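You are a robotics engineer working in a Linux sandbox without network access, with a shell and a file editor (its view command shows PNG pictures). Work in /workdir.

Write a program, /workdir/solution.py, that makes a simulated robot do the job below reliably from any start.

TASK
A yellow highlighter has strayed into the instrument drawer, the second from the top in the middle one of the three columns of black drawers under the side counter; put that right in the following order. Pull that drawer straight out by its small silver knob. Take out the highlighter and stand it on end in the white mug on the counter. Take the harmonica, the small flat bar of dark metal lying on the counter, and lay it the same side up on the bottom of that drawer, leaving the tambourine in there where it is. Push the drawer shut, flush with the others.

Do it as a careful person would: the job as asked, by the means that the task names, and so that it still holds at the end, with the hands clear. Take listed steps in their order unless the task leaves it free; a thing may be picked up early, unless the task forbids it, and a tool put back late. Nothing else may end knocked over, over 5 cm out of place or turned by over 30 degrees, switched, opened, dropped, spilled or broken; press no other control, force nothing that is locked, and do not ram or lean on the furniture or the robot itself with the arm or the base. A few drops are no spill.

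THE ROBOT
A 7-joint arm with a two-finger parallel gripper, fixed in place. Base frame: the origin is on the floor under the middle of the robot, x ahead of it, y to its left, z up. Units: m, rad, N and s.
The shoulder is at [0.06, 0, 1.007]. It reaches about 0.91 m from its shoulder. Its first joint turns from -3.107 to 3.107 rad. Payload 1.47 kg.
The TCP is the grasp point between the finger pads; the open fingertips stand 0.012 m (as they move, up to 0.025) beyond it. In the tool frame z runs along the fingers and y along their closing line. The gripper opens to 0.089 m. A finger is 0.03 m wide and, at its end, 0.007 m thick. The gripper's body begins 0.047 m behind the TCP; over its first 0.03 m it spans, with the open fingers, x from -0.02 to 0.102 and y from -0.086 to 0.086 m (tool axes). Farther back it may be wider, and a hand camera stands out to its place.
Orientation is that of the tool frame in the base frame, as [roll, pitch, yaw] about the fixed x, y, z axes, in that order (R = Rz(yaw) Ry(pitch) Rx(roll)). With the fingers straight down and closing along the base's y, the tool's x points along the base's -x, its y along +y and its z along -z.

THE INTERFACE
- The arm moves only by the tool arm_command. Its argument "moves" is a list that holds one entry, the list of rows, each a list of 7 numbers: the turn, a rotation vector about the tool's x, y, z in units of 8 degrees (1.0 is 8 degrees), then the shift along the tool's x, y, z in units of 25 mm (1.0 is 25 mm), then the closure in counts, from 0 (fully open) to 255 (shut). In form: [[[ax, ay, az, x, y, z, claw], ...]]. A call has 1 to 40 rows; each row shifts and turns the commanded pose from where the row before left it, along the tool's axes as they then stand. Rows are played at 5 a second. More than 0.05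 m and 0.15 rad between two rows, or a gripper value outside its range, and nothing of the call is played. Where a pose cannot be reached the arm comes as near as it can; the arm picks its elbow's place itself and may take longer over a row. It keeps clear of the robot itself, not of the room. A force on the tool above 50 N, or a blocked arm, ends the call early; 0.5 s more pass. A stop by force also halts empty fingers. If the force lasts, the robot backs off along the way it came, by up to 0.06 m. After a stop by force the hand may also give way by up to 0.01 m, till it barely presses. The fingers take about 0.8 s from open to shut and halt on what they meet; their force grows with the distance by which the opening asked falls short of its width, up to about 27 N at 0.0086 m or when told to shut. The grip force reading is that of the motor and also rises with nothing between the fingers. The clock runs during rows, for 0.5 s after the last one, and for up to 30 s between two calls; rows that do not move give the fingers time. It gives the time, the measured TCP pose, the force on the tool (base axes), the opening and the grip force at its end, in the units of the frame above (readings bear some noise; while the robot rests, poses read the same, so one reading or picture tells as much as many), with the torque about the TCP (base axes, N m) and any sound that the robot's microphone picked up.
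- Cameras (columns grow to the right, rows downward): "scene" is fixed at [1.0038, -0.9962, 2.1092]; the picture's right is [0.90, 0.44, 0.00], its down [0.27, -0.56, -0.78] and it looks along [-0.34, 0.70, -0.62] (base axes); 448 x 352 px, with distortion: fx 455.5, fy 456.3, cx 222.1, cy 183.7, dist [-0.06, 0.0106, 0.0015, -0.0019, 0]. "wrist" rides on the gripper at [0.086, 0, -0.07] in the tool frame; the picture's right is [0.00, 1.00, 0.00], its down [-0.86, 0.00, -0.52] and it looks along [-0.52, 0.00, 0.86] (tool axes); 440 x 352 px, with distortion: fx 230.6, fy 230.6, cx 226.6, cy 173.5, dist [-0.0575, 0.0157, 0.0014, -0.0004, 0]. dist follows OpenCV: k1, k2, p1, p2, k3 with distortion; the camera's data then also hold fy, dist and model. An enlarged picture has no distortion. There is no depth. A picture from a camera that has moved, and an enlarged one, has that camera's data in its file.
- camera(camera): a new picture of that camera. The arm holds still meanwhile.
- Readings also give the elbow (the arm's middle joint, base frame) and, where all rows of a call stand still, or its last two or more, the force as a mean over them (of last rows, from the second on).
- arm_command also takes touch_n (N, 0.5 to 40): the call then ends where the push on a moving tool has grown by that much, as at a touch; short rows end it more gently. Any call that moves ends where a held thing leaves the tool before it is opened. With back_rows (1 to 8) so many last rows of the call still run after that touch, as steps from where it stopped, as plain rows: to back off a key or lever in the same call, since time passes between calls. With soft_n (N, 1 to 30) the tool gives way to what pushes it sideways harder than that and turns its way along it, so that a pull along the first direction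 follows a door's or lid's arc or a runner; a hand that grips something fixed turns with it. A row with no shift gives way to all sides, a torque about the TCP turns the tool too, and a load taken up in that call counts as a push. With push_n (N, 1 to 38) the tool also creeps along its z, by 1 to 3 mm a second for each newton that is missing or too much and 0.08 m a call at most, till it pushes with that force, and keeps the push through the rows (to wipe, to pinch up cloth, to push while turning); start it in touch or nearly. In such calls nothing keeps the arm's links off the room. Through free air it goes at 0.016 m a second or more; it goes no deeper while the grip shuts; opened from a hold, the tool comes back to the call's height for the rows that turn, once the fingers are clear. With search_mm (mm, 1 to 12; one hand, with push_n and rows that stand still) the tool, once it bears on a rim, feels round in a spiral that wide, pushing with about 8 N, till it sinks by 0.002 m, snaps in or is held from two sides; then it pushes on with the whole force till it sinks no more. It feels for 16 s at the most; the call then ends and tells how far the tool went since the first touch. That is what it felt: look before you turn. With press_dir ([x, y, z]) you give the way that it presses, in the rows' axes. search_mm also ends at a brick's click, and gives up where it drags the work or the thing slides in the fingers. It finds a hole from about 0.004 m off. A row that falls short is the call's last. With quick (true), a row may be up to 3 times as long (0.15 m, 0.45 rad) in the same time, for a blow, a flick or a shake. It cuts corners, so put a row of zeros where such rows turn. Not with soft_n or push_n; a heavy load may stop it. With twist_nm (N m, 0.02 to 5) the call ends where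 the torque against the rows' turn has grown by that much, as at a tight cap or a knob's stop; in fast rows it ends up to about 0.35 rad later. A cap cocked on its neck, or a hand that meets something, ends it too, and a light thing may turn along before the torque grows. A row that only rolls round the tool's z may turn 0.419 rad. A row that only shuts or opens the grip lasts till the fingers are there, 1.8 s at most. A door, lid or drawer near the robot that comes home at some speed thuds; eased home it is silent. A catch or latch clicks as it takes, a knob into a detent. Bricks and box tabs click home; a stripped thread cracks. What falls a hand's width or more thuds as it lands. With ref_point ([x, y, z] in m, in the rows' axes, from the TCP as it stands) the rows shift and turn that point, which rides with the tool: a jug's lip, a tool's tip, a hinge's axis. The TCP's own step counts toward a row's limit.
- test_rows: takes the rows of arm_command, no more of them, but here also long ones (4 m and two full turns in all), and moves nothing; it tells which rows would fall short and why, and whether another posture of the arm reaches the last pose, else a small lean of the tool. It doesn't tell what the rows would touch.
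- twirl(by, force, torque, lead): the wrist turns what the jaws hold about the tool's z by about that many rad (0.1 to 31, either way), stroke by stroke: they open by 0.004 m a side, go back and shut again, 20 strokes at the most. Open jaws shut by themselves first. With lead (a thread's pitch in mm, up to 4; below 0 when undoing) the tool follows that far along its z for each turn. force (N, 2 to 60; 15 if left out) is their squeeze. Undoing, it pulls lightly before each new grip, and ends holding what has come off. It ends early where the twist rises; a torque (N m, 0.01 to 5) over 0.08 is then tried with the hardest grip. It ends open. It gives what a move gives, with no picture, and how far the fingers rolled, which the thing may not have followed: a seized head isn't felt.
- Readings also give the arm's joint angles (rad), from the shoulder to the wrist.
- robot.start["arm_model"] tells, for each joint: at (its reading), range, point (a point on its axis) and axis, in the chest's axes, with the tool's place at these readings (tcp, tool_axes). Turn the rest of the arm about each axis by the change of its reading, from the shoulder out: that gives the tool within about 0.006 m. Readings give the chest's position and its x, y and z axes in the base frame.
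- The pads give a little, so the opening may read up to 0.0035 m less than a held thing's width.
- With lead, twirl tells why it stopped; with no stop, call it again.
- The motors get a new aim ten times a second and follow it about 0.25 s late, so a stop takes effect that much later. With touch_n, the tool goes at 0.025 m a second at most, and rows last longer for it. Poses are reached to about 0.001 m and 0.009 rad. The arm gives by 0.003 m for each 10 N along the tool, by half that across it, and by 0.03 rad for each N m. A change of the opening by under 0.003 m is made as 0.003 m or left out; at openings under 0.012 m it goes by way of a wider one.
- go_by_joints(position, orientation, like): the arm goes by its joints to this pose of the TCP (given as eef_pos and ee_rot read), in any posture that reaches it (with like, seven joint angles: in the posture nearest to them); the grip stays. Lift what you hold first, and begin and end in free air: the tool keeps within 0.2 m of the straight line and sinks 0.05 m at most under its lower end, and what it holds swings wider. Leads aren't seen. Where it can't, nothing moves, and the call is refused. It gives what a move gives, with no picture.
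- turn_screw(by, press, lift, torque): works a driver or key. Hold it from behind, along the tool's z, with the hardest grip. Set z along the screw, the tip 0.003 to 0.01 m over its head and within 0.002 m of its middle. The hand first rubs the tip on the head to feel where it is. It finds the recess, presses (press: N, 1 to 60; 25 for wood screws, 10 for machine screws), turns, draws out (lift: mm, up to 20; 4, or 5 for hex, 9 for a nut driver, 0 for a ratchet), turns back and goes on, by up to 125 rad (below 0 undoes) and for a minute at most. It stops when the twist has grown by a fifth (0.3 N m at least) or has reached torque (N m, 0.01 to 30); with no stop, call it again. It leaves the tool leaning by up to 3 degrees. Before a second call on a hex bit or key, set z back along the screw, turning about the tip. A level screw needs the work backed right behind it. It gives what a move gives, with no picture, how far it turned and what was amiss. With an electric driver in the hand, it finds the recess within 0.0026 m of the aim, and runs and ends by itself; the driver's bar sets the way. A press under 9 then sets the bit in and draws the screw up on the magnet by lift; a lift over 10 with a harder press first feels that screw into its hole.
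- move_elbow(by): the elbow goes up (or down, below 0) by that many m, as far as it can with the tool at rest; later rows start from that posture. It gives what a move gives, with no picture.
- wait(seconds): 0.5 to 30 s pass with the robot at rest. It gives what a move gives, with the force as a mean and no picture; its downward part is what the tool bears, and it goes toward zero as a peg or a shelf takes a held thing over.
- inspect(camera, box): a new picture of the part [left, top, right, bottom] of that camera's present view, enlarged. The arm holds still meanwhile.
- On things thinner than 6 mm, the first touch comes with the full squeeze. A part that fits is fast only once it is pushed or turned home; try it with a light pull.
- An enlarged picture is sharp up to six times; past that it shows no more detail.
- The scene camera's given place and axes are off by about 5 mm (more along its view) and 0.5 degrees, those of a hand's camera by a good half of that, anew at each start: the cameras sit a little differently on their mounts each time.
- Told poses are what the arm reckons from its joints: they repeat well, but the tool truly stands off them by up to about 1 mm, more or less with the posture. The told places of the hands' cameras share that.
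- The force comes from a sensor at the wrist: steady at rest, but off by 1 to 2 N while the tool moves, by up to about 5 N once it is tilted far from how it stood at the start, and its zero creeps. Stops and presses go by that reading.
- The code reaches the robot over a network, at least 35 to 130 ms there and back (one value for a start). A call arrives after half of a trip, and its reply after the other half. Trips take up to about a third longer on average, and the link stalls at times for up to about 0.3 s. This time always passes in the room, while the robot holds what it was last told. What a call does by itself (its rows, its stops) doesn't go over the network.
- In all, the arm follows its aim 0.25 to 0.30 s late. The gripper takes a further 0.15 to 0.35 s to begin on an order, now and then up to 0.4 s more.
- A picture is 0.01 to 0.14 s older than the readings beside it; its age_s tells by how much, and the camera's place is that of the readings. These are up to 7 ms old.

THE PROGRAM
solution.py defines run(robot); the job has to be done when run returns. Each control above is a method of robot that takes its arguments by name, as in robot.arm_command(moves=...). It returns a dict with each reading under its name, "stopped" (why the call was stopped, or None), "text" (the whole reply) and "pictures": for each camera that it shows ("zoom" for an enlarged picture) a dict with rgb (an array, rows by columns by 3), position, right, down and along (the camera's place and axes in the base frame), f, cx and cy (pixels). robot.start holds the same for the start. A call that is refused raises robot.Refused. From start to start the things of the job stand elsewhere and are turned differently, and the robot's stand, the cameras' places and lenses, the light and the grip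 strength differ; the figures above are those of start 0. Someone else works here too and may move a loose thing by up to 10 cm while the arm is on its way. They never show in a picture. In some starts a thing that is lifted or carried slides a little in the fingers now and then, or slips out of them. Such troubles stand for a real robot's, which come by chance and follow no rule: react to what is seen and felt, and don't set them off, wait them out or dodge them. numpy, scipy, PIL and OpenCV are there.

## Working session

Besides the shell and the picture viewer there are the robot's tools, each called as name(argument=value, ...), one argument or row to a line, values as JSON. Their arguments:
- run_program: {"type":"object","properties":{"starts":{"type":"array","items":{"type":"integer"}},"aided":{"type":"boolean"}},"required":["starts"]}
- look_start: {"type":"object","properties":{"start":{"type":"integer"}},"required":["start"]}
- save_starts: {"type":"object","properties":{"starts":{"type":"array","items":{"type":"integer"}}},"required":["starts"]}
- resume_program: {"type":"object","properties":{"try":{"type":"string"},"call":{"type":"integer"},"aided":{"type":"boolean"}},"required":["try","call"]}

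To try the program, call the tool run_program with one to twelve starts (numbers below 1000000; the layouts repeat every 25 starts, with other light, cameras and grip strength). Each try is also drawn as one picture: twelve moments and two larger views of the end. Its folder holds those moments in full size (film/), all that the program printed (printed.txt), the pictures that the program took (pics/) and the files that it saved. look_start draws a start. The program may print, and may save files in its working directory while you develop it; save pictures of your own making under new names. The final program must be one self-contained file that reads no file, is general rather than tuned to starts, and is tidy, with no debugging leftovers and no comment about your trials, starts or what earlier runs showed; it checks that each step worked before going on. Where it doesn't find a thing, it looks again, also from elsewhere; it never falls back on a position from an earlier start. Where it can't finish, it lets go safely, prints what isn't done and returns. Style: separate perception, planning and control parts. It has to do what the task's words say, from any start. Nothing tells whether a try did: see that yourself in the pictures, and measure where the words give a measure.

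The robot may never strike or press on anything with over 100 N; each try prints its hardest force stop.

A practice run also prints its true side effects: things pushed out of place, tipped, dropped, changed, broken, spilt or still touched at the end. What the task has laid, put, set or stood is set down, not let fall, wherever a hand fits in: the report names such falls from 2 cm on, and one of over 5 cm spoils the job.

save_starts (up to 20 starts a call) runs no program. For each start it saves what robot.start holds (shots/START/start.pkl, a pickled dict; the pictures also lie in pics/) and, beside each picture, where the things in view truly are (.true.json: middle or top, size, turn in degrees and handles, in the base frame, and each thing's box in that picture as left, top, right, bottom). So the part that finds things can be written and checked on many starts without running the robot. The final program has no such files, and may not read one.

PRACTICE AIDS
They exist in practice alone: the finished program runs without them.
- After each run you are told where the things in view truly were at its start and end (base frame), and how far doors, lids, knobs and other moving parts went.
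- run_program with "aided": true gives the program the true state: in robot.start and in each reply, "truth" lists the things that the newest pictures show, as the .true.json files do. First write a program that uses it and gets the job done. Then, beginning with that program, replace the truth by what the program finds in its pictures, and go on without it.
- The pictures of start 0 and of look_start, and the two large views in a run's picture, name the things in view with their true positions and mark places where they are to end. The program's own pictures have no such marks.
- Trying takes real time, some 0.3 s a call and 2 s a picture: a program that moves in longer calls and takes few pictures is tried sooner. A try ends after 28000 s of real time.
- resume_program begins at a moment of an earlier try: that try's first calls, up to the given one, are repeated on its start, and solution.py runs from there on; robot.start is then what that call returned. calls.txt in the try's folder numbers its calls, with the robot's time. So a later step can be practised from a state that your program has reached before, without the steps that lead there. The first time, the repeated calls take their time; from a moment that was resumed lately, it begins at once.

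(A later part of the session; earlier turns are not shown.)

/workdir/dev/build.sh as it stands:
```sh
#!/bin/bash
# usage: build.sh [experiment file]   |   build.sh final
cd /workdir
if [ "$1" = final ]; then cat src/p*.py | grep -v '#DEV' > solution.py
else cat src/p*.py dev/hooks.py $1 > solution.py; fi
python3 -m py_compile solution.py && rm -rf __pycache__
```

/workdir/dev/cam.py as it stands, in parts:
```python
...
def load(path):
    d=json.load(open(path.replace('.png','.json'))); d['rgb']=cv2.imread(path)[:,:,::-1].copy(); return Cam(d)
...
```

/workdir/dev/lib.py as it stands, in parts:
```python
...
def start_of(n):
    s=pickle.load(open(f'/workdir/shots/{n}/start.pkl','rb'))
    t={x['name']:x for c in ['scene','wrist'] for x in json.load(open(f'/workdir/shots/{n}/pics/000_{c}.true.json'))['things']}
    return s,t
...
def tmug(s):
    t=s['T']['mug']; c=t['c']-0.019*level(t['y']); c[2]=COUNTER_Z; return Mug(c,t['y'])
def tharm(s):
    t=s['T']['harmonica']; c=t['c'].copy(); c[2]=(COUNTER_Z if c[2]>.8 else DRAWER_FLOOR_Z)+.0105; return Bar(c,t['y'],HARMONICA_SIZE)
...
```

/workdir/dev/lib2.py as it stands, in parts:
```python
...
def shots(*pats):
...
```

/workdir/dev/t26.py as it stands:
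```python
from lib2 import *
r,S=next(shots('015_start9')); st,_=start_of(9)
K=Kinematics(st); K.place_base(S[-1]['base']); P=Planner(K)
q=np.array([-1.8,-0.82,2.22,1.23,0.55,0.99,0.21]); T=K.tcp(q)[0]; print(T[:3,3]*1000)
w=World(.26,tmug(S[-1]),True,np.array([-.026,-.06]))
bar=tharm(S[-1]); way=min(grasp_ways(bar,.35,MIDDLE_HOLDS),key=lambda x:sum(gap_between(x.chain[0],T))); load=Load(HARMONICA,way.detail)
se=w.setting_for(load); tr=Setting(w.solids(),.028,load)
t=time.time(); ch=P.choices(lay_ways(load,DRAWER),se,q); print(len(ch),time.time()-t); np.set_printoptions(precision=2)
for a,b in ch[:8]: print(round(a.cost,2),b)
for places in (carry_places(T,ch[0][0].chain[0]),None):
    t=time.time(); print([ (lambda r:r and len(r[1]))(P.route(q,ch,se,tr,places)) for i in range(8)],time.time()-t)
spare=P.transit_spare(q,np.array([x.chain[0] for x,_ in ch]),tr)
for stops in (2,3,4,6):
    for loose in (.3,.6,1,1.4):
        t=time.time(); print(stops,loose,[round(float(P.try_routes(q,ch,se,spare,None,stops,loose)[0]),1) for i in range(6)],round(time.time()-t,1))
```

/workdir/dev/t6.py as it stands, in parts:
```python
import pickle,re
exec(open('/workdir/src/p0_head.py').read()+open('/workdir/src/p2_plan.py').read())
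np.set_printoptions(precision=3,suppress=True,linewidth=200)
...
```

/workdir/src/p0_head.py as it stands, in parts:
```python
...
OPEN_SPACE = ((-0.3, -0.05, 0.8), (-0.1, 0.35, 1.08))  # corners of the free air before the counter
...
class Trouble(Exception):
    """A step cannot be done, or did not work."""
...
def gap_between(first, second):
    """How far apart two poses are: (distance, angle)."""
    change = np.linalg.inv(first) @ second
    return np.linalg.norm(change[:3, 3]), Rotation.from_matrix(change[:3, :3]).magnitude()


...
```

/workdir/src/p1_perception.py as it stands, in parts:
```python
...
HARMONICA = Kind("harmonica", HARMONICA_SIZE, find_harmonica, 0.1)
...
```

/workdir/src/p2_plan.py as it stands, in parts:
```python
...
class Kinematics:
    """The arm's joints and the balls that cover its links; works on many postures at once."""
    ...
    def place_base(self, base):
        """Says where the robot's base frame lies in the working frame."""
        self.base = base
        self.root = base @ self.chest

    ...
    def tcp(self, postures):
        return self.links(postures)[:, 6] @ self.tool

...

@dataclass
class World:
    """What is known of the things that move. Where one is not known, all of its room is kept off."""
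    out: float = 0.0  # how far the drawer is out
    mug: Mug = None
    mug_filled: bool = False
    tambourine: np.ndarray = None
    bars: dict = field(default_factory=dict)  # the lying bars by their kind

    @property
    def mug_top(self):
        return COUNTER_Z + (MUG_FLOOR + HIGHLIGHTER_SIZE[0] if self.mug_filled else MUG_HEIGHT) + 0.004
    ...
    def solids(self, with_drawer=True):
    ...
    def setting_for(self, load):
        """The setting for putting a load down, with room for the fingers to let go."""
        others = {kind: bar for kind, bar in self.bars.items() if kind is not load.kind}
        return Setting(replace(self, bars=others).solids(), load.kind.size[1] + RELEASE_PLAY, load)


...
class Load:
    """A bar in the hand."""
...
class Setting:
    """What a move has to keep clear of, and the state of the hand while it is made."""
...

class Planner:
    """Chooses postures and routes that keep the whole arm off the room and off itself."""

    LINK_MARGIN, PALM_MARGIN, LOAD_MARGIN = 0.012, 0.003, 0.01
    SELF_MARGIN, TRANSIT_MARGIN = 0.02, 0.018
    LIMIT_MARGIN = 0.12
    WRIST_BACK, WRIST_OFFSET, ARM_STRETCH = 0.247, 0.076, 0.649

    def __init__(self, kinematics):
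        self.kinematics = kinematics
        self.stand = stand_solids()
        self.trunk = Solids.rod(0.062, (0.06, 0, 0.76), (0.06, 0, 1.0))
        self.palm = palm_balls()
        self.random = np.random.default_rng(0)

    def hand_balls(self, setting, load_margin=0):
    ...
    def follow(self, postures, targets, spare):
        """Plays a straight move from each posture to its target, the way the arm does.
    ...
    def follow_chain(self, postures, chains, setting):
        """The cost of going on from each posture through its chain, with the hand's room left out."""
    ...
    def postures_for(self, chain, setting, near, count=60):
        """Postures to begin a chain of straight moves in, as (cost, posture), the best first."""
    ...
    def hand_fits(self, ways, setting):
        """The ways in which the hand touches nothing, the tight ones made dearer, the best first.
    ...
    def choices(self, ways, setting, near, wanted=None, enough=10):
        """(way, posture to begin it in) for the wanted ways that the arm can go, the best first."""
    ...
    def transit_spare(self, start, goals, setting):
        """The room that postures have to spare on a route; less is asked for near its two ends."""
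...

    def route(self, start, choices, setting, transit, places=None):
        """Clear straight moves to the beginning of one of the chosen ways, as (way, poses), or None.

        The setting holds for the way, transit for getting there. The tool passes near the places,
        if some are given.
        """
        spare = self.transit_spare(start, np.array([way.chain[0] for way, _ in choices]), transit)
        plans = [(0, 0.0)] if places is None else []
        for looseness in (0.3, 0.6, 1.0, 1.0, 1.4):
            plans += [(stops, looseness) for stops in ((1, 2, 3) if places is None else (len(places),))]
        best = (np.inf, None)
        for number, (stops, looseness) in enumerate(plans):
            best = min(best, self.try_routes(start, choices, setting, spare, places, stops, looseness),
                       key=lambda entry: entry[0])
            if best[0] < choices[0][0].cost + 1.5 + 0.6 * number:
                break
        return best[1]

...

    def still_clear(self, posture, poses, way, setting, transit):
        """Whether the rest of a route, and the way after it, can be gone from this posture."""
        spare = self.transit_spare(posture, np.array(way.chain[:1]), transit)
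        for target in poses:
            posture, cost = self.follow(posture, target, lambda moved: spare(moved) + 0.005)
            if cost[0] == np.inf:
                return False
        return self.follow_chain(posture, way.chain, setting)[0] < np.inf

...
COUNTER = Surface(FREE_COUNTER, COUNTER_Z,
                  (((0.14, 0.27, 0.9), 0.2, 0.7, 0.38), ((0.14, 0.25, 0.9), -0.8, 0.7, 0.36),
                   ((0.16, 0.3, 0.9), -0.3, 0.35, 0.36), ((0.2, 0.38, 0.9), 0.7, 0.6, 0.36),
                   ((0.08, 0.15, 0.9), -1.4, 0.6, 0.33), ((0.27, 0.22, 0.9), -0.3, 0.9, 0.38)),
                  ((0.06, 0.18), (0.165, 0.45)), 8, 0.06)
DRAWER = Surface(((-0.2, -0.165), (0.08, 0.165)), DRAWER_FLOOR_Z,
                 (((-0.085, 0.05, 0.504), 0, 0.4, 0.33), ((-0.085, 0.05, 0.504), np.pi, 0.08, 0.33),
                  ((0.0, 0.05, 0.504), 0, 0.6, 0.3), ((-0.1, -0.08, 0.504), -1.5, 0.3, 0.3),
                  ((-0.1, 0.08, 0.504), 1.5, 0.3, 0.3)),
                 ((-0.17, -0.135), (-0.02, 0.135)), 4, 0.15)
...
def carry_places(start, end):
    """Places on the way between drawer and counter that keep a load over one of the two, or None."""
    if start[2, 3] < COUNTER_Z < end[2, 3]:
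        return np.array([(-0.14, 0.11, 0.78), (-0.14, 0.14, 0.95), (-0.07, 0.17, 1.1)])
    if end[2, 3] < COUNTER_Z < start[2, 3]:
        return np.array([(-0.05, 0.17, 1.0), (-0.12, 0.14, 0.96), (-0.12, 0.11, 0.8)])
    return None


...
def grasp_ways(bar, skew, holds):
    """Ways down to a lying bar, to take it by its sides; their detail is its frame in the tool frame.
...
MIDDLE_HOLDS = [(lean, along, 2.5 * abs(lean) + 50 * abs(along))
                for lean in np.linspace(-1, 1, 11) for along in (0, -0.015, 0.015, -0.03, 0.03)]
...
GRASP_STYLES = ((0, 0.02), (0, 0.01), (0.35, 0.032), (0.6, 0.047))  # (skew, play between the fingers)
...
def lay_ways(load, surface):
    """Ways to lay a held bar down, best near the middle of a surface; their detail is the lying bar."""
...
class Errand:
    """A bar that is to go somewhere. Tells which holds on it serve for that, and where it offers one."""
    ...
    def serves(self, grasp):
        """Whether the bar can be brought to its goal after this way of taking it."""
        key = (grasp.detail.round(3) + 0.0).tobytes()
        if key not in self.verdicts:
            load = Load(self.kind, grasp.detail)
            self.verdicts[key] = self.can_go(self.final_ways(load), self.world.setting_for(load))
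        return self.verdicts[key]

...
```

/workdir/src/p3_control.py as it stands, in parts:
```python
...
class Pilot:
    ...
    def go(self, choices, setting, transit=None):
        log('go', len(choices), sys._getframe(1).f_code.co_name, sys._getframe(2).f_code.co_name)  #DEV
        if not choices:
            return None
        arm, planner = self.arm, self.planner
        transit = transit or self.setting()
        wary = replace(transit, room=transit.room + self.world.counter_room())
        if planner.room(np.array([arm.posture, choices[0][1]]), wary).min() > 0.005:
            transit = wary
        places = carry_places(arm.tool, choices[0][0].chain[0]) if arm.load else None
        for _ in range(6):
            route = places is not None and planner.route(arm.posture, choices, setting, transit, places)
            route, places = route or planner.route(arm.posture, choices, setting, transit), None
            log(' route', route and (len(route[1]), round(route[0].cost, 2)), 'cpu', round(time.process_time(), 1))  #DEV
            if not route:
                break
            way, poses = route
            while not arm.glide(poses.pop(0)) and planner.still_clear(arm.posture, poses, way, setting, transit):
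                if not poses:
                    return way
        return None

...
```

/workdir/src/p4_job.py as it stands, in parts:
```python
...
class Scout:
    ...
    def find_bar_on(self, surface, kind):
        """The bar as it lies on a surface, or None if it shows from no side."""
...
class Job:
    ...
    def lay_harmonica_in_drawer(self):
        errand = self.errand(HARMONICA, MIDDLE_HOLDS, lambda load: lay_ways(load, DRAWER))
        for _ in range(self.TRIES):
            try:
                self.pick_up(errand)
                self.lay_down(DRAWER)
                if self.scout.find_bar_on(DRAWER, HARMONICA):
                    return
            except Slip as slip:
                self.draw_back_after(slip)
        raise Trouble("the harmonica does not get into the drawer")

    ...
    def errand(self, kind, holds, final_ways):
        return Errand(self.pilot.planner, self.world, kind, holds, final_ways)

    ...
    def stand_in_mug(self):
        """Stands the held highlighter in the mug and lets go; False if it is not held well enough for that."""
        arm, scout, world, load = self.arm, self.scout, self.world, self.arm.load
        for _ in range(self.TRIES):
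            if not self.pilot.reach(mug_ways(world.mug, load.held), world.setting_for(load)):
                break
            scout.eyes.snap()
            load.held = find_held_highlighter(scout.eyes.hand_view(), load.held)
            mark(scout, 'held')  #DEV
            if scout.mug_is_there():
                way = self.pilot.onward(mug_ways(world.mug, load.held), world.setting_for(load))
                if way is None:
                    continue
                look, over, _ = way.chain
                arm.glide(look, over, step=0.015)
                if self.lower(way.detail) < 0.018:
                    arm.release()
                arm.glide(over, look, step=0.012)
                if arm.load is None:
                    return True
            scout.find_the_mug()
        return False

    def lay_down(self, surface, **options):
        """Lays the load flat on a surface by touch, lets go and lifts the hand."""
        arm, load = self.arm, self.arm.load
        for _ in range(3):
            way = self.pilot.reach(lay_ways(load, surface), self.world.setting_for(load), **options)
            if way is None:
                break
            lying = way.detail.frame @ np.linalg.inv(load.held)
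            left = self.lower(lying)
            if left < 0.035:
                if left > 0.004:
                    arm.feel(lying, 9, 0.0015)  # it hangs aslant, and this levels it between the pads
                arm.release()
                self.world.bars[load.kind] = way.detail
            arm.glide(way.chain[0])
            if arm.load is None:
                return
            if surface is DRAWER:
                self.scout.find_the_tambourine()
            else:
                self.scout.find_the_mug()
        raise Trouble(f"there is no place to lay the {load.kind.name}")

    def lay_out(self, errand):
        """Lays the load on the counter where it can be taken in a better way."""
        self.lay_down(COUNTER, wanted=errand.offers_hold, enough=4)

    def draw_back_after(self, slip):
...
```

```bash
cd /workdir; dev/build.sh; cat dev/lib2.py; cat dev/lib.py | head -60; nproc; cd dev; time python3 t26.py
```

```text
from lib import *
def log(*a): pass
def shots(*pats):
    for p in pats:
        for f in sorted(glob.glob(f'/workdir/runs/{p}*/shots.pkl')):
            S=pickle.load(open(f,'rb')); T={}
            for s in S:
                B=s['base']; dy=np.arctan2(B[1,0],B[0,0])
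                for t in s['truth'] or []:
                    t=dict(t)
                    if 'centre' in t: t['c']=apply(B,t['centre'])
                    if 'yaw' in t: t['y']=np.radians(t['yaw'])+dy
                    T[t['name']]=t
                s['T']=dict(T)
            if S: yield f.split('/')[-2],S
def view_of(s): return prep(s,s['offset'])
import sys,pickle,json,glob,time,os
import numpy as np, cv2
sys.path.insert(0,'/workdir/dev')
from mont import mont
for f in sorted(glob.glob('/workdir/src/p[012]*.py')): exec(compile(open(f).read(),f,'exec'),globals())
np.set_printoptions(precision=1,suppress=True,linewidth=200)
def log(*a): print(*a)
def true_base_of(t):
    dr=t['centre second drawer']; k=np.array(dr['handles'][0]); a=-unit(dr['axis']); k=k+a*dr['now']
    return np.linalg.inv(pose([k[0],k[1],0],np.column_stack([a,np.cross(Z,a),Z])))
def start_of(n):
    s=pickle.load(open(f'/workdir/shots/{n}/start.pkl','rb'))
    t={x['name']:x for c in ['scene','wrist'] for x in json.load(open(f'/workdir/shots/{n}/pics/000_{c}.true.json'))['things']}
    return s,t
def runs(*pats):
    for p in pats:
        for f in sorted(glob.glob(f'/workdir/runs/{p}*/shots.pkl')):
            S=pickle.load(open(f,'rb')); T={}
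            for s in S:
                B=s['base']; dy=np.arctan2(B[1,0],B[0,0]); s['seen']=set()
                for t in s['truth'] or []:
                    t=dict(t); s['seen'].add(t['name'])
                    if 'centre' in t: t['c']=apply(B,t['centre'])
                    if 'yaw' in t: t['y']=np.radians(t['yaw'])+dy
                    T[t['name']]=t
                s['T']=dict(T); s['view']=View(s['pic'],B)
            if S: yield f.split('/')[-2],{s['tag']:s for s in S}
def tmug(s):
    t=s['T']['mug']; c=t['c']-0.019*level(t['y']); c[2]=COUNTER_Z; return Mug(c,t['y'])
def tharm(s):
    t=s['T']['harmonica']; c=t['c'].copy(); c[2]=(COUNTER_Z if c[2]>.8 else DRAWER_FLOOR_Z)+.0105; return Bar(c,t['y'],HARMONICA_SIZE)
def bgr(v): return v.rgb[:,:,::-1].astype(np.uint8).copy()
def ferr(F): return np.array([F[0,3]*1000,F[1,3]*1000,np.degrees(np.arctan2(F[1,0],F[0,0]))])
def toolview(s,off=0):
    v=View(s['pic'],np.linalg.inv(s['tool'])@s['base'],off); return v
def prep(s,off=np.zeros(3),tool=False):
    T=np.eye(4) if tool else s['tool']
    v=toolview(s,off) if tool else View(s['pic'],s['base'],s['tool'][:3,:3]@off); b=finger_balls(s['reading']['width'])
    if 'scene' not in s['tag']:
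        for f in np.split(b,2): v.hide_balls(np.column_stack([apply(T,f[:,:3]),f[:,3]+.002]))
    return v
def dang(a,b,per=360): return (np.degrees(a-b)+per/2)%per-per/2
def draw(v,outline,im=None,col=(0,255,0)):
    im=bgr(v) if im is None else im
    for p,w in zip(v.pixels(outline[0][0]),outline[2][0]):
        if abs(w)>.01 and v.holds(p): im[int(round(p[1])),int(round(p[0]))]=col if w>0 else (0,0,255)
    return im
2
[173.9 190.  981.5]
30 0.3394348621368408
0.88 [-0.45  0.82  0.76  2.16 -0.36  0.6  -1.86]
0.88 [-0.4   0.78  0.71  2.16 -0.27  0.59 -1.92]
0.88 [-0.58  0.92  0.87  2.14 -0.57  0.66 -1.71]
0.88 [-0.    0.63  0.35  2.16  0.27  0.59 -2.3 ]
0.88 [ 0.06  0.62  0.29  2.16  0.34  0.6  -2.34]
0.88 [-0.26  0.74  0.75  2.22 -1.49  0.83  2.42]
0.88 [-0.69  1.06  0.99  2.12 -0.8   0.76 -1.56]
0.88 [-0.56  1.05  1.1   2.22 -1.71  1.19  2.41]
[None, None, None, None, None, None, None, None] 0.8996691703796387
[4, None, 2, None, None, None, None, 4] 5.246879816055298
2 0.3 [inf, inf, inf, inf, inf, inf] 0.2
2 0.6 [inf, inf, inf, inf, inf, 2.8] 0.6
2 1 [inf, inf, inf, inf, inf, inf] 0.3
2 1.4 [inf, inf, inf, inf, inf, inf] 0.2
3 0.3 [inf, inf, inf, inf, inf, inf] 0.1
3 0.6 [inf, inf, inf, inf, inf, inf] 0.2
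3 1 [inf, inf, inf, inf, inf, inf] 0.2
3 1.4 [inf, inf, inf, inf, inf, inf] 0.2
4 0.3 [inf, inf, inf, inf, inf, inf] 0.4
4 0.6 [inf, inf, inf, inf, inf, 4.1] 0.7
4 1 [inf, inf, inf, inf, inf, inf] 0.3
4 1.4 [inf, inf, inf, inf, inf, inf] 0.2
6 0.3 [4.7, inf, inf, inf, inf, inf] 1.3
6 0.6 [inf, inf, 4.2, 5.3, inf, 4.6] 2.1
6 1 [inf, inf, inf, inf, inf, inf] 0.2
6 1.4 [inf, inf, inf, 4.2, inf, inf] 1.2
real	0m15.443s
user	0m15.493s
sys	0m0.080s
```

```bash
cd /workdir; grep -n -A60 '===== lay' runs/015_start9/log.txt | cut -c1-200 | head -60; cat > dev/t27.py <<'E'
from lib2 import *
r,S=next(shots('015_start9')); st,_=start_of(9)
K=Kinematics(st); K.place_base(S[-1]['base']); P=Planner(K); print(S[-1]['base'][:3,3]*1000)
w=World(.26,tmug(S[-1]),True,np.array([-.026,-.06])); bar=tharm(S[-1]); w.bars[HARMONICA]=bar
np.set_printoptions(precision=3); print(w.mug,bar)
er=Errand(P,w,HARMONICA,MIDDLE_HOLDS,lambda load: lay_ways(load,DRAWER))
np.set_printoptions(precision=2)
for skew,play in GRASP_STYLES:
    se=Setting(w.solids(),.028+play)
    fit=P.hand_fits(grasp_ways(bar,skew,MIDDLE_HOLDS),se); print(skew,play,len(fit))
    for way in fit[:14]:
        ps=P.postures_for(way.chain,se,np.zeros(7),200)
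        print('  ',round(way.cost,2),way.detail[:3,3],way.detail[2,0].round(2),way.chain[0][:3,2],er.serves(way),len(ps),sum(abs(p[2])<1.6 for c,p in ps),ps[:1])
E
cd dev; python3 t27.py
```

```text
105:===== lay the harmonica in the drawer
106-   t=134.7 p [0.0131 0.264  1.1039] z [ 0.55 -0.25 -0.8 ] F [-0.9  1.9  0.4] w 0.0605 0.0 q [ 0.37 -0.14  0.54  2.01 -0.39  0.72 -2.35]  
107-go 6 go_to_bar pick_up
108- route (2, np.float64(3.16)) cpu 16.4
109-   t=139.5 p [-0.0144  0.418   1.2402] z [ 0.79 -0.05 -0.61] F [-1.1  3.3  0.6] w 0.0605 0.0 q [ 0.16 -0.41  0.88  1.92 -0.03  0.62 -0.68]  
110-   t=144.1 p [0.1791 0.1886 0.9855] z [ 0.35 -0.18 -0.92] F [-0.6  1.1  0.1] w 0.0605 0.1 q [-1.83 -0.83  2.23  1.2   0.56  1.    0.2 ]  
111-grasp 0.35 0.032 [-0.0276 -0.      0.0098] -0.39
112-  shot 14 bar_is_there
113-bar there (array([-3.04,  2.  ,  0.  ]), -1) 0.22
114-ERR harmonica [ 0.2 -0.   0.5] -1.2
115-   t=146.4 p [0.1755 0.188  0.9833] z [ 0.34 -0.18 -0.92] F [-0.6  1.3  0.1] w 0.0605 0.0 q [-1.81 -0.82  2.22  1.22  0.55  0.99  0.21]  
116-   t=150.3 p [0.1998 0.1766 0.91  ] z [ 0.34 -0.19 -0.92] F [-0.6  0.8  0.2] w 0.0605 0.0 q [-1.9  -0.96  2.31  1.16  0.6   0.9   0.21]  
117-   t=151.7 p [0.1996 0.176  0.91  ] z [ 0.34 -0.19 -0.92] F [-0.4  1.3  0.6] w 0.0281 27.4 q [-1.9  -0.96  2.31  1.16  0.6   0.9   0.21]  
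118-   t=153.8 p [0.1743 0.1896 0.9847] z [ 0.34 -0.19 -0.92] F [-0.6  1.  -0.2] w 0.0281 27.9 q [-1.8  -0.82  2.22  1.23  0.55  0.99  0.21]  
119-go 24 reach lay_down
120- route None cpu 17.8
121-go 60 reach lay_down
122- route (2, np.float64(0.05)) cpu 18.6
123-   t=157.1 p [0.1963 0.3182 0.9907] z [ 0.5  -0.08 -0.86] F [-0.6  1.4 -0.7] w 0.0281 27.7 q [-1.67 -0.77  2.33  1.29  0.53  0.77 -0.06]  
124-   t=158.5 p [0.142  0.3759 0.9706] z [ 0.4  -0.   -0.92] F [-0.3  2.  -0.7] w 0.0281 27.6 q [-1.55 -0.67  2.35  1.44  0.5   0.83 -0.05]  
125-   t=161.4 p [0.1412 0.375  0.9175] z [ 0.39  0.01 -0.92] F [-0.5  1.5 -0.7] w 0.0281 27.8 q [-1.56 -0.72  2.39  1.5   0.57  0.73 -0.1 ]  
126-   t=163.9 p [0.1416 0.3747 0.9102] z [ 0.39  0.01 -0.92] F [0.  1.3 0.6] w 0.0281 27.6 q [-1.57 -0.72  2.41  1.51  0.56  0.71 -0.09] stopped in row 9: the force on the tool changed by as much as 
127-   t=165.1 p [0.1419 0.3749 0.9102] z [ 0.38 -0.   -0.92] F [-0.6  1.3  1.2] w 0.0281 28.5 q [-1.57 -0.73  2.4   1.5   0.56  0.72 -0.08] stopped in row 3: the force on the tool changed by as much 
128-lowered [ 0.2963 -0.1343 -0.0506]
129-   t=166.3 p [0.1419 0.3749 0.9101] z [ 0.38 -0.   -0.92] F [-0.4  1.3  0.2] w 0.0441 0.1 q [-1.57 -0.73  2.4   1.5   0.56  0.72 -0.08]  
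130-   t=167.7 p [0.1412 0.3747 0.9698] z [ 0.39 -0.   -0.92] F [-0.5  1.3  0.3] w 0.0441 0.3 q [-1.54 -0.67  2.34  1.44  0.52  0.84 -0.06]  
131-cpu 18.650661388
[-587.9  274.5    0. ]
Mug(foot=array([0.05 , 0.249, 0.88 ]), handle_yaw=np.float64(-2.8839367671885836)) Bar(centre=array([0.177, 0.177, 0.89 ]), yaw=np.float64(-0.1263165490375432), size=(0.102, 0.028, 0.021))
0 0.02 3
   1.79 [-0.01  0.    0.02] 0.2 [ 0.2  -0.03 -0.98] True 0 0 []
   2.54 [-0.03  0.    0.01] 0.2 [ 0.2  -0.03 -0.98] True 0 0 []
   2.89 [0.03 0.   0.01] 0.2 [ 0.2  -0.03 -0.98] True 0 0 []
0 0.01 3
   3.38 [-0.01  0.    0.02] 0.2 [ 0.2  -0.03 -0.98] True 0 0 []
   4.13 [-0.03  0.    0.01] 0.2 [ 0.2  -0.03 -0.98] True 0 0 []
   4.13 [0.03 0.   0.01] 0.2 [ 0.2  -0.03 -0.98] True 0 0 []
0.35 0.032 5
   1.11 [0.   0.   0.02] 0.2 [ 0.18 -0.09 -0.98] True 0 0 []
   1.86 [-0.01  0.    0.02] 0.2 [ 0.19  0.04 -0.98] True 0 0 []
   1.86 [0.01 0.   0.02] 0.2 [ 0.19  0.04 -0.98] True 0 0 []
   1.86 [-0.01 -0.    0.02] 0.2 [ 0.18 -0.09 -0.98] True 0 0 []
   3.16 [-0.03  0.    0.01] 0.39 [ 0.35 -0.18 -0.92] True 36 24 [(np.float64(0.870885394879349), array([-1.68, -1.35,  1.37,  1.16,  1.46,  1.44, -0.05]))]
0.6 0.047 6
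   1.12 [0.   0.   0.02] 0.2 [ 0.15 -0.13 -0.98] True 0 0 []
   1.87 [-0.01  0.    0.02] 0.2 [ 0.18  0.09 -0.98] True 0 0 []
   1.87 [ 0.01 -0.    0.02] 0.2 [ 0.18  0.09 -0.98] True 0 0 []
   1.87 [-0.01  0.    0.02] 0.2 [ 0.15 -0.13 -0.98] True 0 0 []
   3.08 [-0.01  0.    0.02] 0.39 [ 0.29 -0.26 -0.92] True 43 30 [(np.float64(0.6843805889786906), array([-1.64, -1.1 ,  1.73,  1.16,  0.96,  1.24,  0.32]))]
   3.28 [-0.03  0.    0.01] 0.39 [ 0.29 -0.26 -0.92] True 32 20 [(np.float64(0.6278416939980553), array([-1.72, -1.27,  1.51,  1.03,  1.22,  1.39,  0.3 ]))]
```

```bash
cd /workdir; cp -r src src_v3; python3 - <<'E'
import re
p='src/p2_plan.py'; s=open(p).read()
a=s.index('    def route(self, start, choices'); b=s.index('    def still_clear')
new='''    def route(self, start, choices, setting, transit, places=()):
        """Clear straight moves to the beginning of one of the chosen ways, as (way, poses), or None.

        The setting holds for the way, transit for getting there. The tool passes near the places,
        if some are given. The search grows a tree of stops, and heads for a way from each new one.
        """
        chains = np.array([way.chain for way, _ in choices])
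        goals = np.array([posture for _, posture in choices])
        spare = self.transit_spare(start, chains[:, 0], transit)
        fresh = [Stop(start, [], 0.0, pick) for pick in range(len(choices))]
        tree, best, least = [], None, np.inf
        for number in range(self.ROUTE_ROUNDS):
            tree += fresh
            if last := [stop for stop in fresh if len(stop.poses) >= len(places)]:
                picks = [stop.pick for stop in last]
                for end in self.move_on(last, chains[picks, 0], spare, chains[picks], setting):
                    if end.cost + choices[end.pick][0].cost < least:
                        best, least = (choices[end.pick][0], end.poses), end.cost + choices[end.pick][0].cost
            if least < choices[0][0].cost + 1.5 + 0.4 * number:
                break
            merits = np.array([stop.cost + 0.6 * np.linalg.norm(goals[stop.pick] - stop.posture)
                               + 0.03 * stop.shoots - 1.5 * min(len(stop.poses), len(places)) for stop in tree])
            odds = np.exp((merits.min() - merits) / 0.4)
            parents = [tree[i] for i in self.random.choice(len(tree), 80, p=odds / odds.sum())]
            looseness = self.random.uniform(0.2, min(1.4, 0.4 + 0.2 * number), len(parents))
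            fresh = self.move_on(parents, self.next_stops(parents, goals, places, looseness), spare)
        return best

    def next_stops(self, stops, goals, places, looseness):
        """A random pose to go to from each stop: part of the way to its goal, in the open or at a place."""
        noise, looseness = self.random.normal, looseness[:, None]
        postures = np.array([stop.posture for stop in stops])
        left = np.array([len(places) - len(stop.poses) for stop in stops])
        pace = self.random.uniform(0.1, 0.7, looseness.shape) / np.maximum(1, left[:, None])
        pace = np.minimum(1, pace * np.exp(noise(0, 0.6 * looseness, postures.shape)))
        targets = self.kinematics.tcp(postures + pace * (goals[[stop.pick for stop in stops]] - postures)
                                      + noise(0, 0.35 * looseness, postures.shape))
        pull = self.random.uniform(0, looseness).clip(0, 1)
        spots = targets[:, :3, 3] + pull * (self.random.uniform(*OPEN_SPACE, (len(stops), 3)) - targets[:, :3, 3])
        for index in np.flatnonzero(left > 0):
            spots[index] = places[-left[index]] + noise(0, 0.02 * looseness[index], 3)
        targets[:, :3, 3] = spots
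        return targets

    def move_on(self, stops, targets, spare, chains=None, setting=None):
        """The new stops that clear moves to the targets lead to; with chains, those must go on from there."""
        postures = np.array([stop.posture for stop in stops])
        moved, costs = self.follow(postures, targets, spare)
        costs = 0.4 * costs + 0.1 * np.linalg.norm(moved - postures, axis=1)
        clear = np.isfinite(costs)
        if chains is not None and clear.any():
            costs[clear] += self.follow_chain(moved[clear], chains[clear], setting)
        for stop in stops:
            stop.shoots += 1
        return [Stop(posture, stop.poses + [target], stop.cost + cost, stop.pick)
                for stop, target, posture, cost in zip(stops, targets, moved, costs) if cost < np.inf]

'''
s=s[:a]+new+s[b:]
s=s.replace('''class Planner:''','''@dataclass
class Stop:
    """A posture on a route that is being searched for, with the poses that lead to it."""
    posture: np.ndarray
    poses: list
    cost: float
    pick: int  # which of the chosen ways it heads for
    shoots: int = 0  # how many moves have been tried from it


class Planner:''')
s=s.replace("    LIMIT_MARGIN = 0.12\n","    LIMIT_MARGIN = 0.12\n    ROUTE_ROUNDS = 40\n")
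open(p,'w').write(s)
E
cat > dev/t26.py <<'E'
from lib2 import *
r,S=next(shots('015_start9')); st,_=start_of(9)
K=Kinematics(st); K.place_base(S[-1]['base']); P=Planner(K)
q=np.array([-1.8,-0.82,2.22,1.23,0.55,0.99,0.21]); T=K.tcp(q)[0]; print(T[:3,3]*1000)
w=World(.26,tmug(S[-1]),True,np.array([-.026,-.06]))
bar=tharm(S[-1]); way=min(grasp_ways(bar,.35,MIDDLE_HOLDS),key=lambda x:sum(gap_between(x.chain[0],T))); load=Load(HARMONICA,way.detail)
se=w.setting_for(load); tr=Setting(w.solids(),.028,load)
t=time.time(); ch=P.choices(lay_ways(load,DRAWER),se,q); print(len(ch),time.time()-t); np.set_printoptions(precision=2)
for places in (carry_places(T,ch[0][0].chain[0]),()):
    t=time.time(); R=[P.route(q,ch,se,tr,places) for i in range(8)]; print([ r and len(r[1]) for r in R],time.time()-t)
    for r in R[:4]:
        if r: print([p[:3,3].round(2).tolist() for p in r[1]])
E
cd dev; python3 t26.py
```

```text
[173.9 190.  981.5]
30 0.23623371124267578
[None, None, None, None, None, None, None, None] 4.751972675323486
[3, 3, 4, 5, None, 4, 4, 4] 5.210913419723511
[[0.0, 0.14, 1.14], [-0.09, 0.06, 0.9], [-0.13, 0.1, 0.68]]
[[0.11, 0.16, 1.08], [-0.18, 0.02, 0.9], [-0.13, 0.1, 0.68]]
[[0.13, 0.11, 1.03], [0.05, 0.32, 1.15], [-0.12, 0.32, 0.97], [-0.13, 0.1, 0.68]]
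[[0.17, 0.4, 1.14], [-0.13, -0.0, 1.03], [-0.16, -0.07, 0.96], [-0.23, -0.02, 0.84], [-0.07, 0.09, 0.68]]
```

```bash
cd /workdir; python3 - <<'E'
p='src/p2_plan.py'; s=open(p).read()
s=s.replace("ROUTE_ROUNDS = 40","ROUTE_ROUNDS = 100")
s=s.replace('''keep a load over one of the two, or None."""''','''keep a load over one of the two."""''')
s=s.replace('''(-0.12, 0.11, 0.8)])
    return None''','''(-0.12, 0.11, 0.8)])
    return ()''')
open(p,'w').write(s)
p='src/p3_control.py'; s=open(p).read()
s=s.replace('''choices[0][0].chain[0]) if arm.load else None''','''choices[0][0].chain[0]) if arm.load else ()''')
s=s.replace('''            route = places is not None and planner.route(arm.posture, choices, setting, transit, places)
            route, places = route or planner.route(arm.posture, choices, setting, transit), None
''','''            route = len(places) and planner.route(arm.posture, choices, setting, transit, places)
            route, places = route or planner.route(arm.posture, choices, setting, transit), ()
''')
open(p,'w').write(s)
p='src/p4_job.py'; s=open(p).read()
s=s.replace('''                self.lay_down(DRAWER)
                if self.scout.find_bar_on(DRAWER, HARMONICA):
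                    return
''','''                if not self.lay_down(DRAWER):
                    self.lay_out(errand)
                elif self.scout.find_bar_on(DRAWER, HARMONICA):
                    return
''')
s=s.replace('''"""Lays the load flat on a surface by touch, lets go and lifts the hand."""''','''"""Lays the load flat on a surface by touch, lets go and lifts the hand; False if it finds no place."""''')
s=s.replace('''            if arm.load is None:
                return
            if surface is DRAWER:''','''            if arm.load is None:
                return True
            if surface is DRAWER:''')
s=s.replace('''        raise Trouble(f"there is no place to lay the {load.kind.name}")
''','''        return False
''')
s=s.replace('''        self.lay_down(COUNTER, wanted=errand.offers_hold, enough=4)
''','''        if not self.lay_down(COUNTER, wanted=errand.offers_hold, enough=4):
            raise Trouble(f"there is no place to lay the {errand.kind.name}")
''')
open(p,'w').write(s)
E
dev/build.sh; cd dev; python3 t26.py | grep -v '^\[\['
```

```text
[173.9 190.  981.5]
30 0.33123779296875
[None, None, None, None, None, None, None, None] 15.730401039123535
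[5, 3, 4, 3, 3, 4, 4, 3] 6.432387113571167
```

run_program(
  starts=[7,9,2,3,5,6],
  aided=true,
)

```text
start 7: the program ran to its end; ended at 252 s after 103 calls; force stops 0; side effects: none; picture: runs/016_start7/film.png
truly, at the start (base frame, m): centre second drawer middle [0.733, -0.221, 0.547], slid to 0.0 (shut 0.0, open 0.26); mug middle [0.839, 0.049, 0.927], turned -24.0 degrees; harmonica middle [0.835, -0.074, 0.89], turned -170.0 degrees; lid middle [0.662, -0.266, 1.137], turned -90.0 degrees; water jug middle [0.662, -0.264, 1.01], turned -90.0 degrees
truly, at the end (base frame, m): centre second drawer middle [0.733, -0.221, 0.547], slid to -0.0 (shut 0.0, open 0.26); mug middle [0.839, 0.049, 0.927], turned -24.0 degrees; harmonica middle [0.738, -0.127, 0.514], turned -90.0 degrees; water jug middle [0.662, -0.264, 1.01], turned -90.0 degrees; microphone channel fader middle [0.61, -0.434, 0.939], slid to -0.0 (shut 0.0, open 0.056); guitar channel fader middle [0.611, -0.465, 0.939], slid to -0.0 (shut 0.0, open 0.056); lid middle [0.662, -0.266, 1.137], turned -90.0 degrees; centre first drawer middle [0.734, -0.221, 0.725], slid to 0.0 (shut 0.0, open 0.26); microphone cable middle [0.723, -0.395, 1.023]; guitar pan knob middle [0.704, -0.461, 0.951], turned to 135.0 degrees (shut 0.0, open 270.0); pick jar middle [0.788, -0.345, 0.905], turned -90.0 degrees; lid middle [0.788, -0.345, 0.927], turned -90.0 degrees; keys pan knob middle [0.706, -0.492, 0.951], turned to 135.0 degrees (shut 0.0, open 270.0)
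truly, parts that move: centre second drawer slides from 0 (shut) to 260 (open) mm: 0 at the start, 0 to 260 on the way, -0 at the end; microphone channel fader slides from 0 (shut) to 56 (open) mm: -0 at the start, -0 to -0 on the way, -0 at the end; guitar channel fader slides from 0 (shut) to 56 (open) mm: -0 at the start, -0 to -0 on the way, -0 at the end; keys channel fader slides from 0 (shut) to 56 (open) mm: -0 at the start, -0 to -0 on the way, -0 at the end; computer channel fader slides from 0 (shut) to 56 (open) mm: -0 at the start, -0 to -0 on the way, -0 at the end; aux channel fader slides from 0 (shut) to 56 (open) mm: -0 at the start, -0 to -0 on the way, -0 at the end; microphone pan knob turns from 0 (shut) to 270 (open) degrees: 135 at the start, 135 to 135 on the way, 135 at the end; guitar pan knob turns from 0 (shut) to 270 (open) degrees: 135 at the start, 135 to 135 on the way, 135 at the end
Done: the highlighter stands in the mug, and the harmonica lies in the shut drawer.

start 9: the program ran to its end; ended at 222 s after 97 calls; force stops 0; side effects: none; picture: runs/016_start9/film.png
truly, at the start (base frame, m): centre second drawer middle [0.71, 0.327, 0.547], slid to 0.0 (shut 0.0, open 0.26); mug middle [0.458, 0.419, 0.927], turned -120.0 degrees; harmonica middle [0.608, 0.474, 0.89], turned 38.0 degrees; lid middle [0.692, 0.245, 1.137], turned -45.0 degrees; water jug middle [0.69, 0.246, 1.01], turned -45.0 degrees
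truly, at the end (base frame, m): centre second drawer middle [0.71, 0.327, 0.547], slid to -0.0 (shut 0.0, open 0.26); highlighter middle [0.471, 0.434, 0.955], turned 41.0 degrees; mug middle [0.458, 0.419, 0.927], turned -120.0 degrees; harmonica middle [0.652, 0.394, 0.514], turned 46.0 degrees; water jug middle [0.69, 0.246, 1.01], turned -45.0 degrees; microphone channel fader middle [0.774, 0.089, 0.939], slid to -0.0 (shut 0.0, open 0.056); guitar channel fader middle [0.797, 0.068, 0.939], slid to -0.0 (shut 0.0, open 0.056); keys channel fader middle [0.819, 0.047, 0.939], slid to -0.0 (shut 0.0, open 0.056); lid middle [0.692, 0.245, 1.137], turned -45.0 degrees; computer channel fader middle [0.842, 0.026, 0.939], slid to -0.0 (shut 0.0, open 0.056); microphone pan knob middle [0.837, 0.158, 0.951], turned to 135.0 degrees (shut 0.0, open 270.0); centre first drawer middle [0.711, 0.328, 0.725], slid to 0.0 (shut 0.0, open 0.26); microphone cable middle [0.825, 0.197, 1.023]
truly, parts that move: centre second drawer slides from 0 (shut) to 260 (open) mm: 0 at the start, 0 to 260 on the way, -0 at the end; microphone channel fader slides from 0 (shut) to 56 (open) mm: -0 at the start, -0 to -0 on the way, -0 at the end; guitar channel fader slides from 0 (shut) to 56 (open) mm: -0 at the start, -0 to -0 on the way, -0 at the end; keys channel fader slides from 0 (shut) to 56 (open) mm: -0 at the start, -0 to -0 on the way, -0 at the end; computer channel fader slides from 0 (shut) to 56 (open) mm: -0 at the start, -0 to -0 on the way, -0 at the end; microphone pan knob turns from 0 (shut) to 270 (open) degrees: 135 at the start, 135 to 135 on the way, 135 at the end; guitar pan knob turns from 0 (shut) to 270 (open) degrees: 135 at the start, 135 to 135 on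 the way, 135 at the end; aux channel fader slides from 0 (shut) to 56 (open) mm: -0 at the start, -0 to -0 on the way, -0 at the end
Done: the highlighter stands in the mug, and the harmonica lies in the shut drawer.

start 2: the program ran to its end; ended at 235 s after 97 calls; force stops 0; side effects: none; picture: runs/016_start2/film.png
truly, at the start (base frame, m): centre second drawer middle [0.675, 0.362, 0.547], slid to 0.0 (shut 0.0, open 0.26); mug middle [0.381, 0.599, 0.927], turned -168.0 degrees; harmonica middle [0.564, 0.491, 0.89], turned 17.0 degrees
truly, at the end (base frame, m): centre second drawer middle [0.675, 0.362, 0.547], slid to -0.0 (shut 0.0, open 0.26); highlighter middle [0.399, 0.607, 0.955], turned 117.0 degrees; mug middle [0.381, 0.599, 0.927], turned -168.0 degrees; harmonica middle [0.603, 0.443, 0.514], turned 134.0 degrees; water jug middle [0.655, 0.281, 1.01], turned -45.0 degrees; microphone channel fader middle [0.738, 0.124, 0.939], slid to -0.0 (shut 0.0, open 0.056); guitar channel fader middle [0.761, 0.103, 0.939], slid to -0.0 (shut 0.0, open 0.056); keys channel fader middle [0.784, 0.082, 0.939], slid to -0.0 (shut 0.0, open 0.056); lid middle [0.656, 0.28, 1.137], turned -45.0 degrees; computer channel fader middle [0.807, 0.061, 0.939], slid to -0.0 (shut 0.0, open 0.056); centre first drawer middle [0.675, 0.363, 0.725], slid to 0.0 (shut 0.0, open 0.26); microphone pan knob middle [0.801, 0.193, 0.951], turned to 135.0 degrees (shut 0.0, open 270.0); microphone cable middle [0.79, 0.232, 1.023]
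truly, parts that move: centre second drawer slides from 0 (shut) to 260 (open) mm: 0 at the start, 0 to 260 on the way, -0 at the end; microphone channel fader slides from 0 (shut) to 56 (open) mm: -0 at the start, -0 to -0 on the way, -0 at the end; guitar channel fader slides from 0 (shut) to 56 (open) mm: -0 at the start, -0 to -0 on the way, -0 at the end; keys channel fader slides from 0 (shut) to 56 (open) mm: -0 at the start, -0 to -0 on the way, -0 at the end; centre first drawer slides from 0 (shut) to 260 (open) mm: 0 at the start, 0 to 0 on the way, 0 at the end; microphone pan knob turns from 0 (shut) to 270 (open) degrees: 135 at the start, 135 to 135 on the way, 135 at the end; computer channel fader slides from 0 (shut) to 56 (open) mm: -0 at the start, -0 to -0 on the way, -0 at the end; guitar pan knob turns from 0 (shut) to 270 (open) degrees: 135 at the start, 135 to 135 on the way, 135 at the end
Done: the highlighter stands in the mug, and the harmonica lies in the shut drawer.

start 3: the program ran to its end; ended at 226 s after 100 calls; force stops 0; side effects: none; picture: runs/016_start3/film.png
truly, at the start (base frame, m): centre second drawer middle [0.71, 0.327, 0.547], slid to 0.0 (shut 0.0, open 0.26); mug middle [0.609, 0.556, 0.927], turned 44.0 degrees; harmonica middle [0.481, 0.565, 0.89], turned 5.0 degrees; lid middle [0.691, 0.245, 1.137], turned -45.0 degrees
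truly, at the end (base frame, m): centre second drawer middle [0.71, 0.327, 0.547], slid to 0.0 (shut 0.0, open 0.26); highlighter middle [0.599, 0.545, 0.955], turned 58.0 degrees; mug middle [0.609, 0.556, 0.927], turned 44.0 degrees; harmonica middle [0.68, 0.425, 0.514], turned 45.0 degrees; water jug middle [0.69, 0.246, 1.01], turned -45.0 degrees; microphone channel fader middle [0.774, 0.089, 0.939], slid to -0.0 (shut 0.0, open 0.056); guitar channel fader middle [0.797, 0.068, 0.939], slid to -0.0 (shut 0.0, open 0.056); keys channel fader middle [0.819, 0.047, 0.939], slid to -0.0 (shut 0.0, open 0.056); lid middle [0.691, 0.245, 1.137], turned -45.0 degrees; computer channel fader middle [0.842, 0.026, 0.939], slid to -0.0 (shut 0.0, open 0.056); centre first drawer middle [0.71, 0.328, 0.725], slid to 0.0 (shut 0.0, open 0.26); microphone pan knob middle [0.837, 0.158, 0.951], turned to 135.0 degrees (shut 0.0, open 270.0); microphone cable middle [0.825, 0.197, 1.023]
truly, parts that move: centre second drawer slides from 0 (shut) to 260 (open) mm: 0 at the start, 0 to 260 on the way, 0 at the end; microphone channel fader slides from 0 (shut) to 56 (open) mm: -0 at the start, -0 to -0 on the way, -0 at the end; guitar channel fader slides from 0 (shut) to 56 (open) mm: -0 at the start, -0 to -0 on the way, -0 at the end; keys channel fader slides from 0 (shut) to 56 (open) mm: -0 at the start, -0 to -0 on the way, -0 at the end; centre first drawer slides from 0 (shut) to 260 (open) mm: 0 at the start, 0 to 0 on the way, 0 at the end; microphone pan knob turns from 0 (shut) to 270 (open) degrees: 135 at the start, 135 to 135 on the way, 135 at the end; computer channel fader slides from 0 (shut) to 56 (open) mm: -0 at the start, -0 to -0 on the way, -0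 at the end; guitar pan knob turns from 0 (shut) to 270 (open) degrees: 135 at the start, 135 to 135 on the way, 135 at the end
Done: the highlighter stands in the mug, and the harmonica lies in the shut drawer.

start 5: the program ran to its end; ended at 210 s after 92 calls; force stops 0; side effects: none; picture: runs/016_start5/film.png
truly, at the start (base frame, m): centre second drawer middle [0.71, 0.327, 0.547], slid to 0.0 (shut 0.0, open 0.26); mug middle [0.595, 0.469, 0.927], turned 158.0 degrees; harmonica middle [0.421, 0.439, 0.89], turned 176.0 degrees
truly, at the end (base frame, m): centre second drawer middle [0.71, 0.327, 0.547], slid to -0.0 (shut 0.0, open 0.26); highlighter middle [0.612, 0.461, 0.955], turned 60.0 degrees; mug middle [0.595, 0.469, 0.927], turned 158.0 degrees; harmonica middle [0.652, 0.372, 0.514], turned 45.0 degrees; water jug middle [0.69, 0.246, 1.01], turned -45.0 degrees; microphone channel fader middle [0.774, 0.089, 0.939], slid to -0.0 (shut 0.0, open 0.056); guitar channel fader middle [0.797, 0.068, 0.939], slid to -0.0 (shut 0.0, open 0.056); keys channel fader middle [0.819, 0.047, 0.939], slid to -0.0 (shut 0.0, open 0.056); lid middle [0.691, 0.245, 1.137], turned -45.0 degrees; computer channel fader middle [0.842, 0.026, 0.939], slid to -0.0 (shut 0.0, open 0.056); centre first drawer middle [0.71, 0.328, 0.725], slid to 0.0 (shut 0.0, open 0.26); microphone cable middle [0.825, 0.197, 1.023]
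truly, parts that move: centre second drawer slides from 0 (shut) to 260 (open) mm: 0 at the start, 0 to 260 on the way, -0 at the end; microphone channel fader slides from 0 (shut) to 56 (open) mm: -0 at the start, -0 to -0 on the way, -0 at the end; guitar channel fader slides from 0 (shut) to 56 (open) mm: -0 at the start, -0 to -0 on the way, -0 at the end; keys channel fader slides from 0 (shut) to 56 (open) mm: -0 at the start, -0 to -0 on the way, -0 at the end; computer channel fader slides from 0 (shut) to 56 (open) mm: -0 at the start, -0 to -0 on the way, -0 at the end; centre first drawer slides from 0 (shut) to 260 (open) mm: 0 at the start, 0 to 0 on the way, 0 at the end; desk lamp button slides from 0 (shut) to 2 (open) mm: -0 at the start, -0 to -0 on the way, -0 at the end; corner first drawer slides from 0 (shut) to 260 (open) mm: 0 at the start, 0 to 0 on the way, 0 at the end
Done: the highlighter stands in the mug, and the harmonica lies in the shut drawer.

start 6: the program ran to its end; ended at 216 s after 91 calls; force stops 0; side effects: none; picture: runs/016_start6/film.png
truly, at the start (base frame, m): centre second drawer middle [0.71, 0.327, 0.547], slid to 0.0 (shut 0.0, open 0.26); mug middle [0.585, 0.467, 0.927], turned 178.0 degrees; harmonica middle [0.523, 0.641, 0.89], turned 15.0 degrees
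truly, at the end (base frame, m): centre second drawer middle [0.71, 0.327, 0.547], slid to -0.0 (shut 0.0, open 0.26); highlighter middle [0.606, 0.47, 0.955], turned 60.0 degrees; mug middle [0.585, 0.467, 0.927], turned 178.0 degrees; harmonica middle [0.641, 0.38, 0.514], turned 136.0 degrees; water jug middle [0.69, 0.246, 1.01], turned -45.0 degrees; microphone channel fader middle [0.774, 0.089, 0.939], slid to -0.0 (shut 0.0, open 0.056); guitar channel fader middle [0.797, 0.068, 0.939], slid to -0.0 (shut 0.0, open 0.056); keys channel fader middle [0.819, 0.047, 0.939], slid to -0.0 (shut 0.0, open 0.056); lid middle [0.692, 0.245, 1.137], turned -45.0 degrees; computer channel fader middle [0.842, 0.026, 0.939], slid to -0.0 (shut 0.0, open 0.056); centre first drawer middle [0.711, 0.328, 0.725], slid to 0.0 (shut 0.0, open 0.26); microphone cable middle [0.825, 0.197, 1.023]
truly, parts that move: centre second drawer slides from 0 (shut) to 260 (open) mm: 0 at the start, 0 to 260 on the way, -0 at the end; corner first drawer slides from 0 (shut) to 260 (open) mm: 0 at the start, 0 to 0 on the way, 0 at the end; microphone channel fader slides from 0 (shut) to 56 (open) mm: -0 at the start, -0 to -0 on the way, -0 at the end; guitar channel fader slides from 0 (shut) to 56 (open) mm: -0 at the start, -0 to -0 on the way, -0 at the end; keys channel fader slides from 0 (shut) to 56 (open) mm: -0 at the start, -0 to -0 on the way, -0 at the end; computer channel fader slides from 0 (shut) to 56 (open) mm: -0 at the start, -0 to -0 on the way, -0 at the end; centre first drawer slides from 0 (shut) to 260 (open) mm: 0 at the start, 0 to 0 on the way, 0 at the end; aux channel fader slides from 0 (shut) to 56 (open) mm: -0 at the start, -0 to -0 on the way,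 -0 at the end
Done: the highlighter stands in the mug, and the harmonica lies in the shut drawer.
```

```bash
cd /workdir; python3 dev/sum.py 016; grep -c TRUTH runs/016*/log.txt
```

```text
start2 cab -1,-1,.2 mug .21/.28 han .28 Emug 2,0 Ehigh 1,2/1,2 Eheld 1,4 Eharm 1,0/2,0/1,0 H .31/.35 there 1.03/.28/.14/.17 chg -0,1,2 low -2/3 grasp .0,0,-.39 out 26.1/.2 go 14 rt 15 none 0 cpu 22 ['heard: thud']
start3 cab -2,-1,.2 mug .28/.29/.29/.19 han .03/.03/.11 Emug 3,1 Ehigh 1,2/2,2 Eheld 2,2 Eharm 3,0/1,1/2,0 H .40/.34 there 1.00/.15/.16/.27 chg 2,1,2 low -1/1 grasp .0,0,-.2 out 259.8/-.5 go 16 rt 17 none 0 cpu 23
start5 cab 0,3,.2 mug .28/.32 han .43 Emug 2,2 Ehigh 1,2/1,1 Eheld 0,2 Eharm 1,0/3,1/1,0 H .29/.41 there .98/.31/.16/.20 chg 1,2,0 low -1/2 grasp .0,-0,.0 out 26.0/-.2 go 14 rt 14 none 0 cpu 18 ['heard: thud']
start6 cab -1,1,-.6 mug .23/.34 han .36 Emug 2,0 Ehigh 1,1/2,1 Eheld 1,2 Eharm 4,1/2,0/2,0 H .33/.32 there 1.01/.20/.16/.22 chg 0,-0,1 low -2/3 grasp .0,-14,-.39 out 259.8/-.1 go 14 rt 14 none 0 cpu 20
start7 cab -2,-3,.2 mug .27/.30/.30/.29 han .08/.07/.07 Emug 3,27 Ehigh 1,2/1,2 Eheld 2,2 Eharm 1,0/1,2/3,0 H .34/.29 there 1.02/.25/.18/.29 chg 2,0,0 low -1/10 grasp .35,0,-.56 out 26.1/.2 go 16 rt 17 none 0 cpu 29 ['heard: thud']
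start9 cab -1,2,-.2 mug .27/.29 han .26 Emug 2,0 Ehigh 1,2/2,1 Eheld 1,2 Eharm 4,0/1,1/2,0 H .26/.33 there 1.01/.24/.13/.20 chg -0,0,-1 low -0/7 grasp .35,-28,.39 out 26.0/.0 go 14 rt 14 none 0 cpu 24 stopped in row #: the held thing left the tool; the commanded pose is 
runs/016_start2/log.txt:5
runs/016_start3/log.txt:5
runs/016_start5/log.txt:5
runs/016_start6/log.txt:5
runs/016_start7/log.txt:5
runs/016_start9/log.txt:5
```

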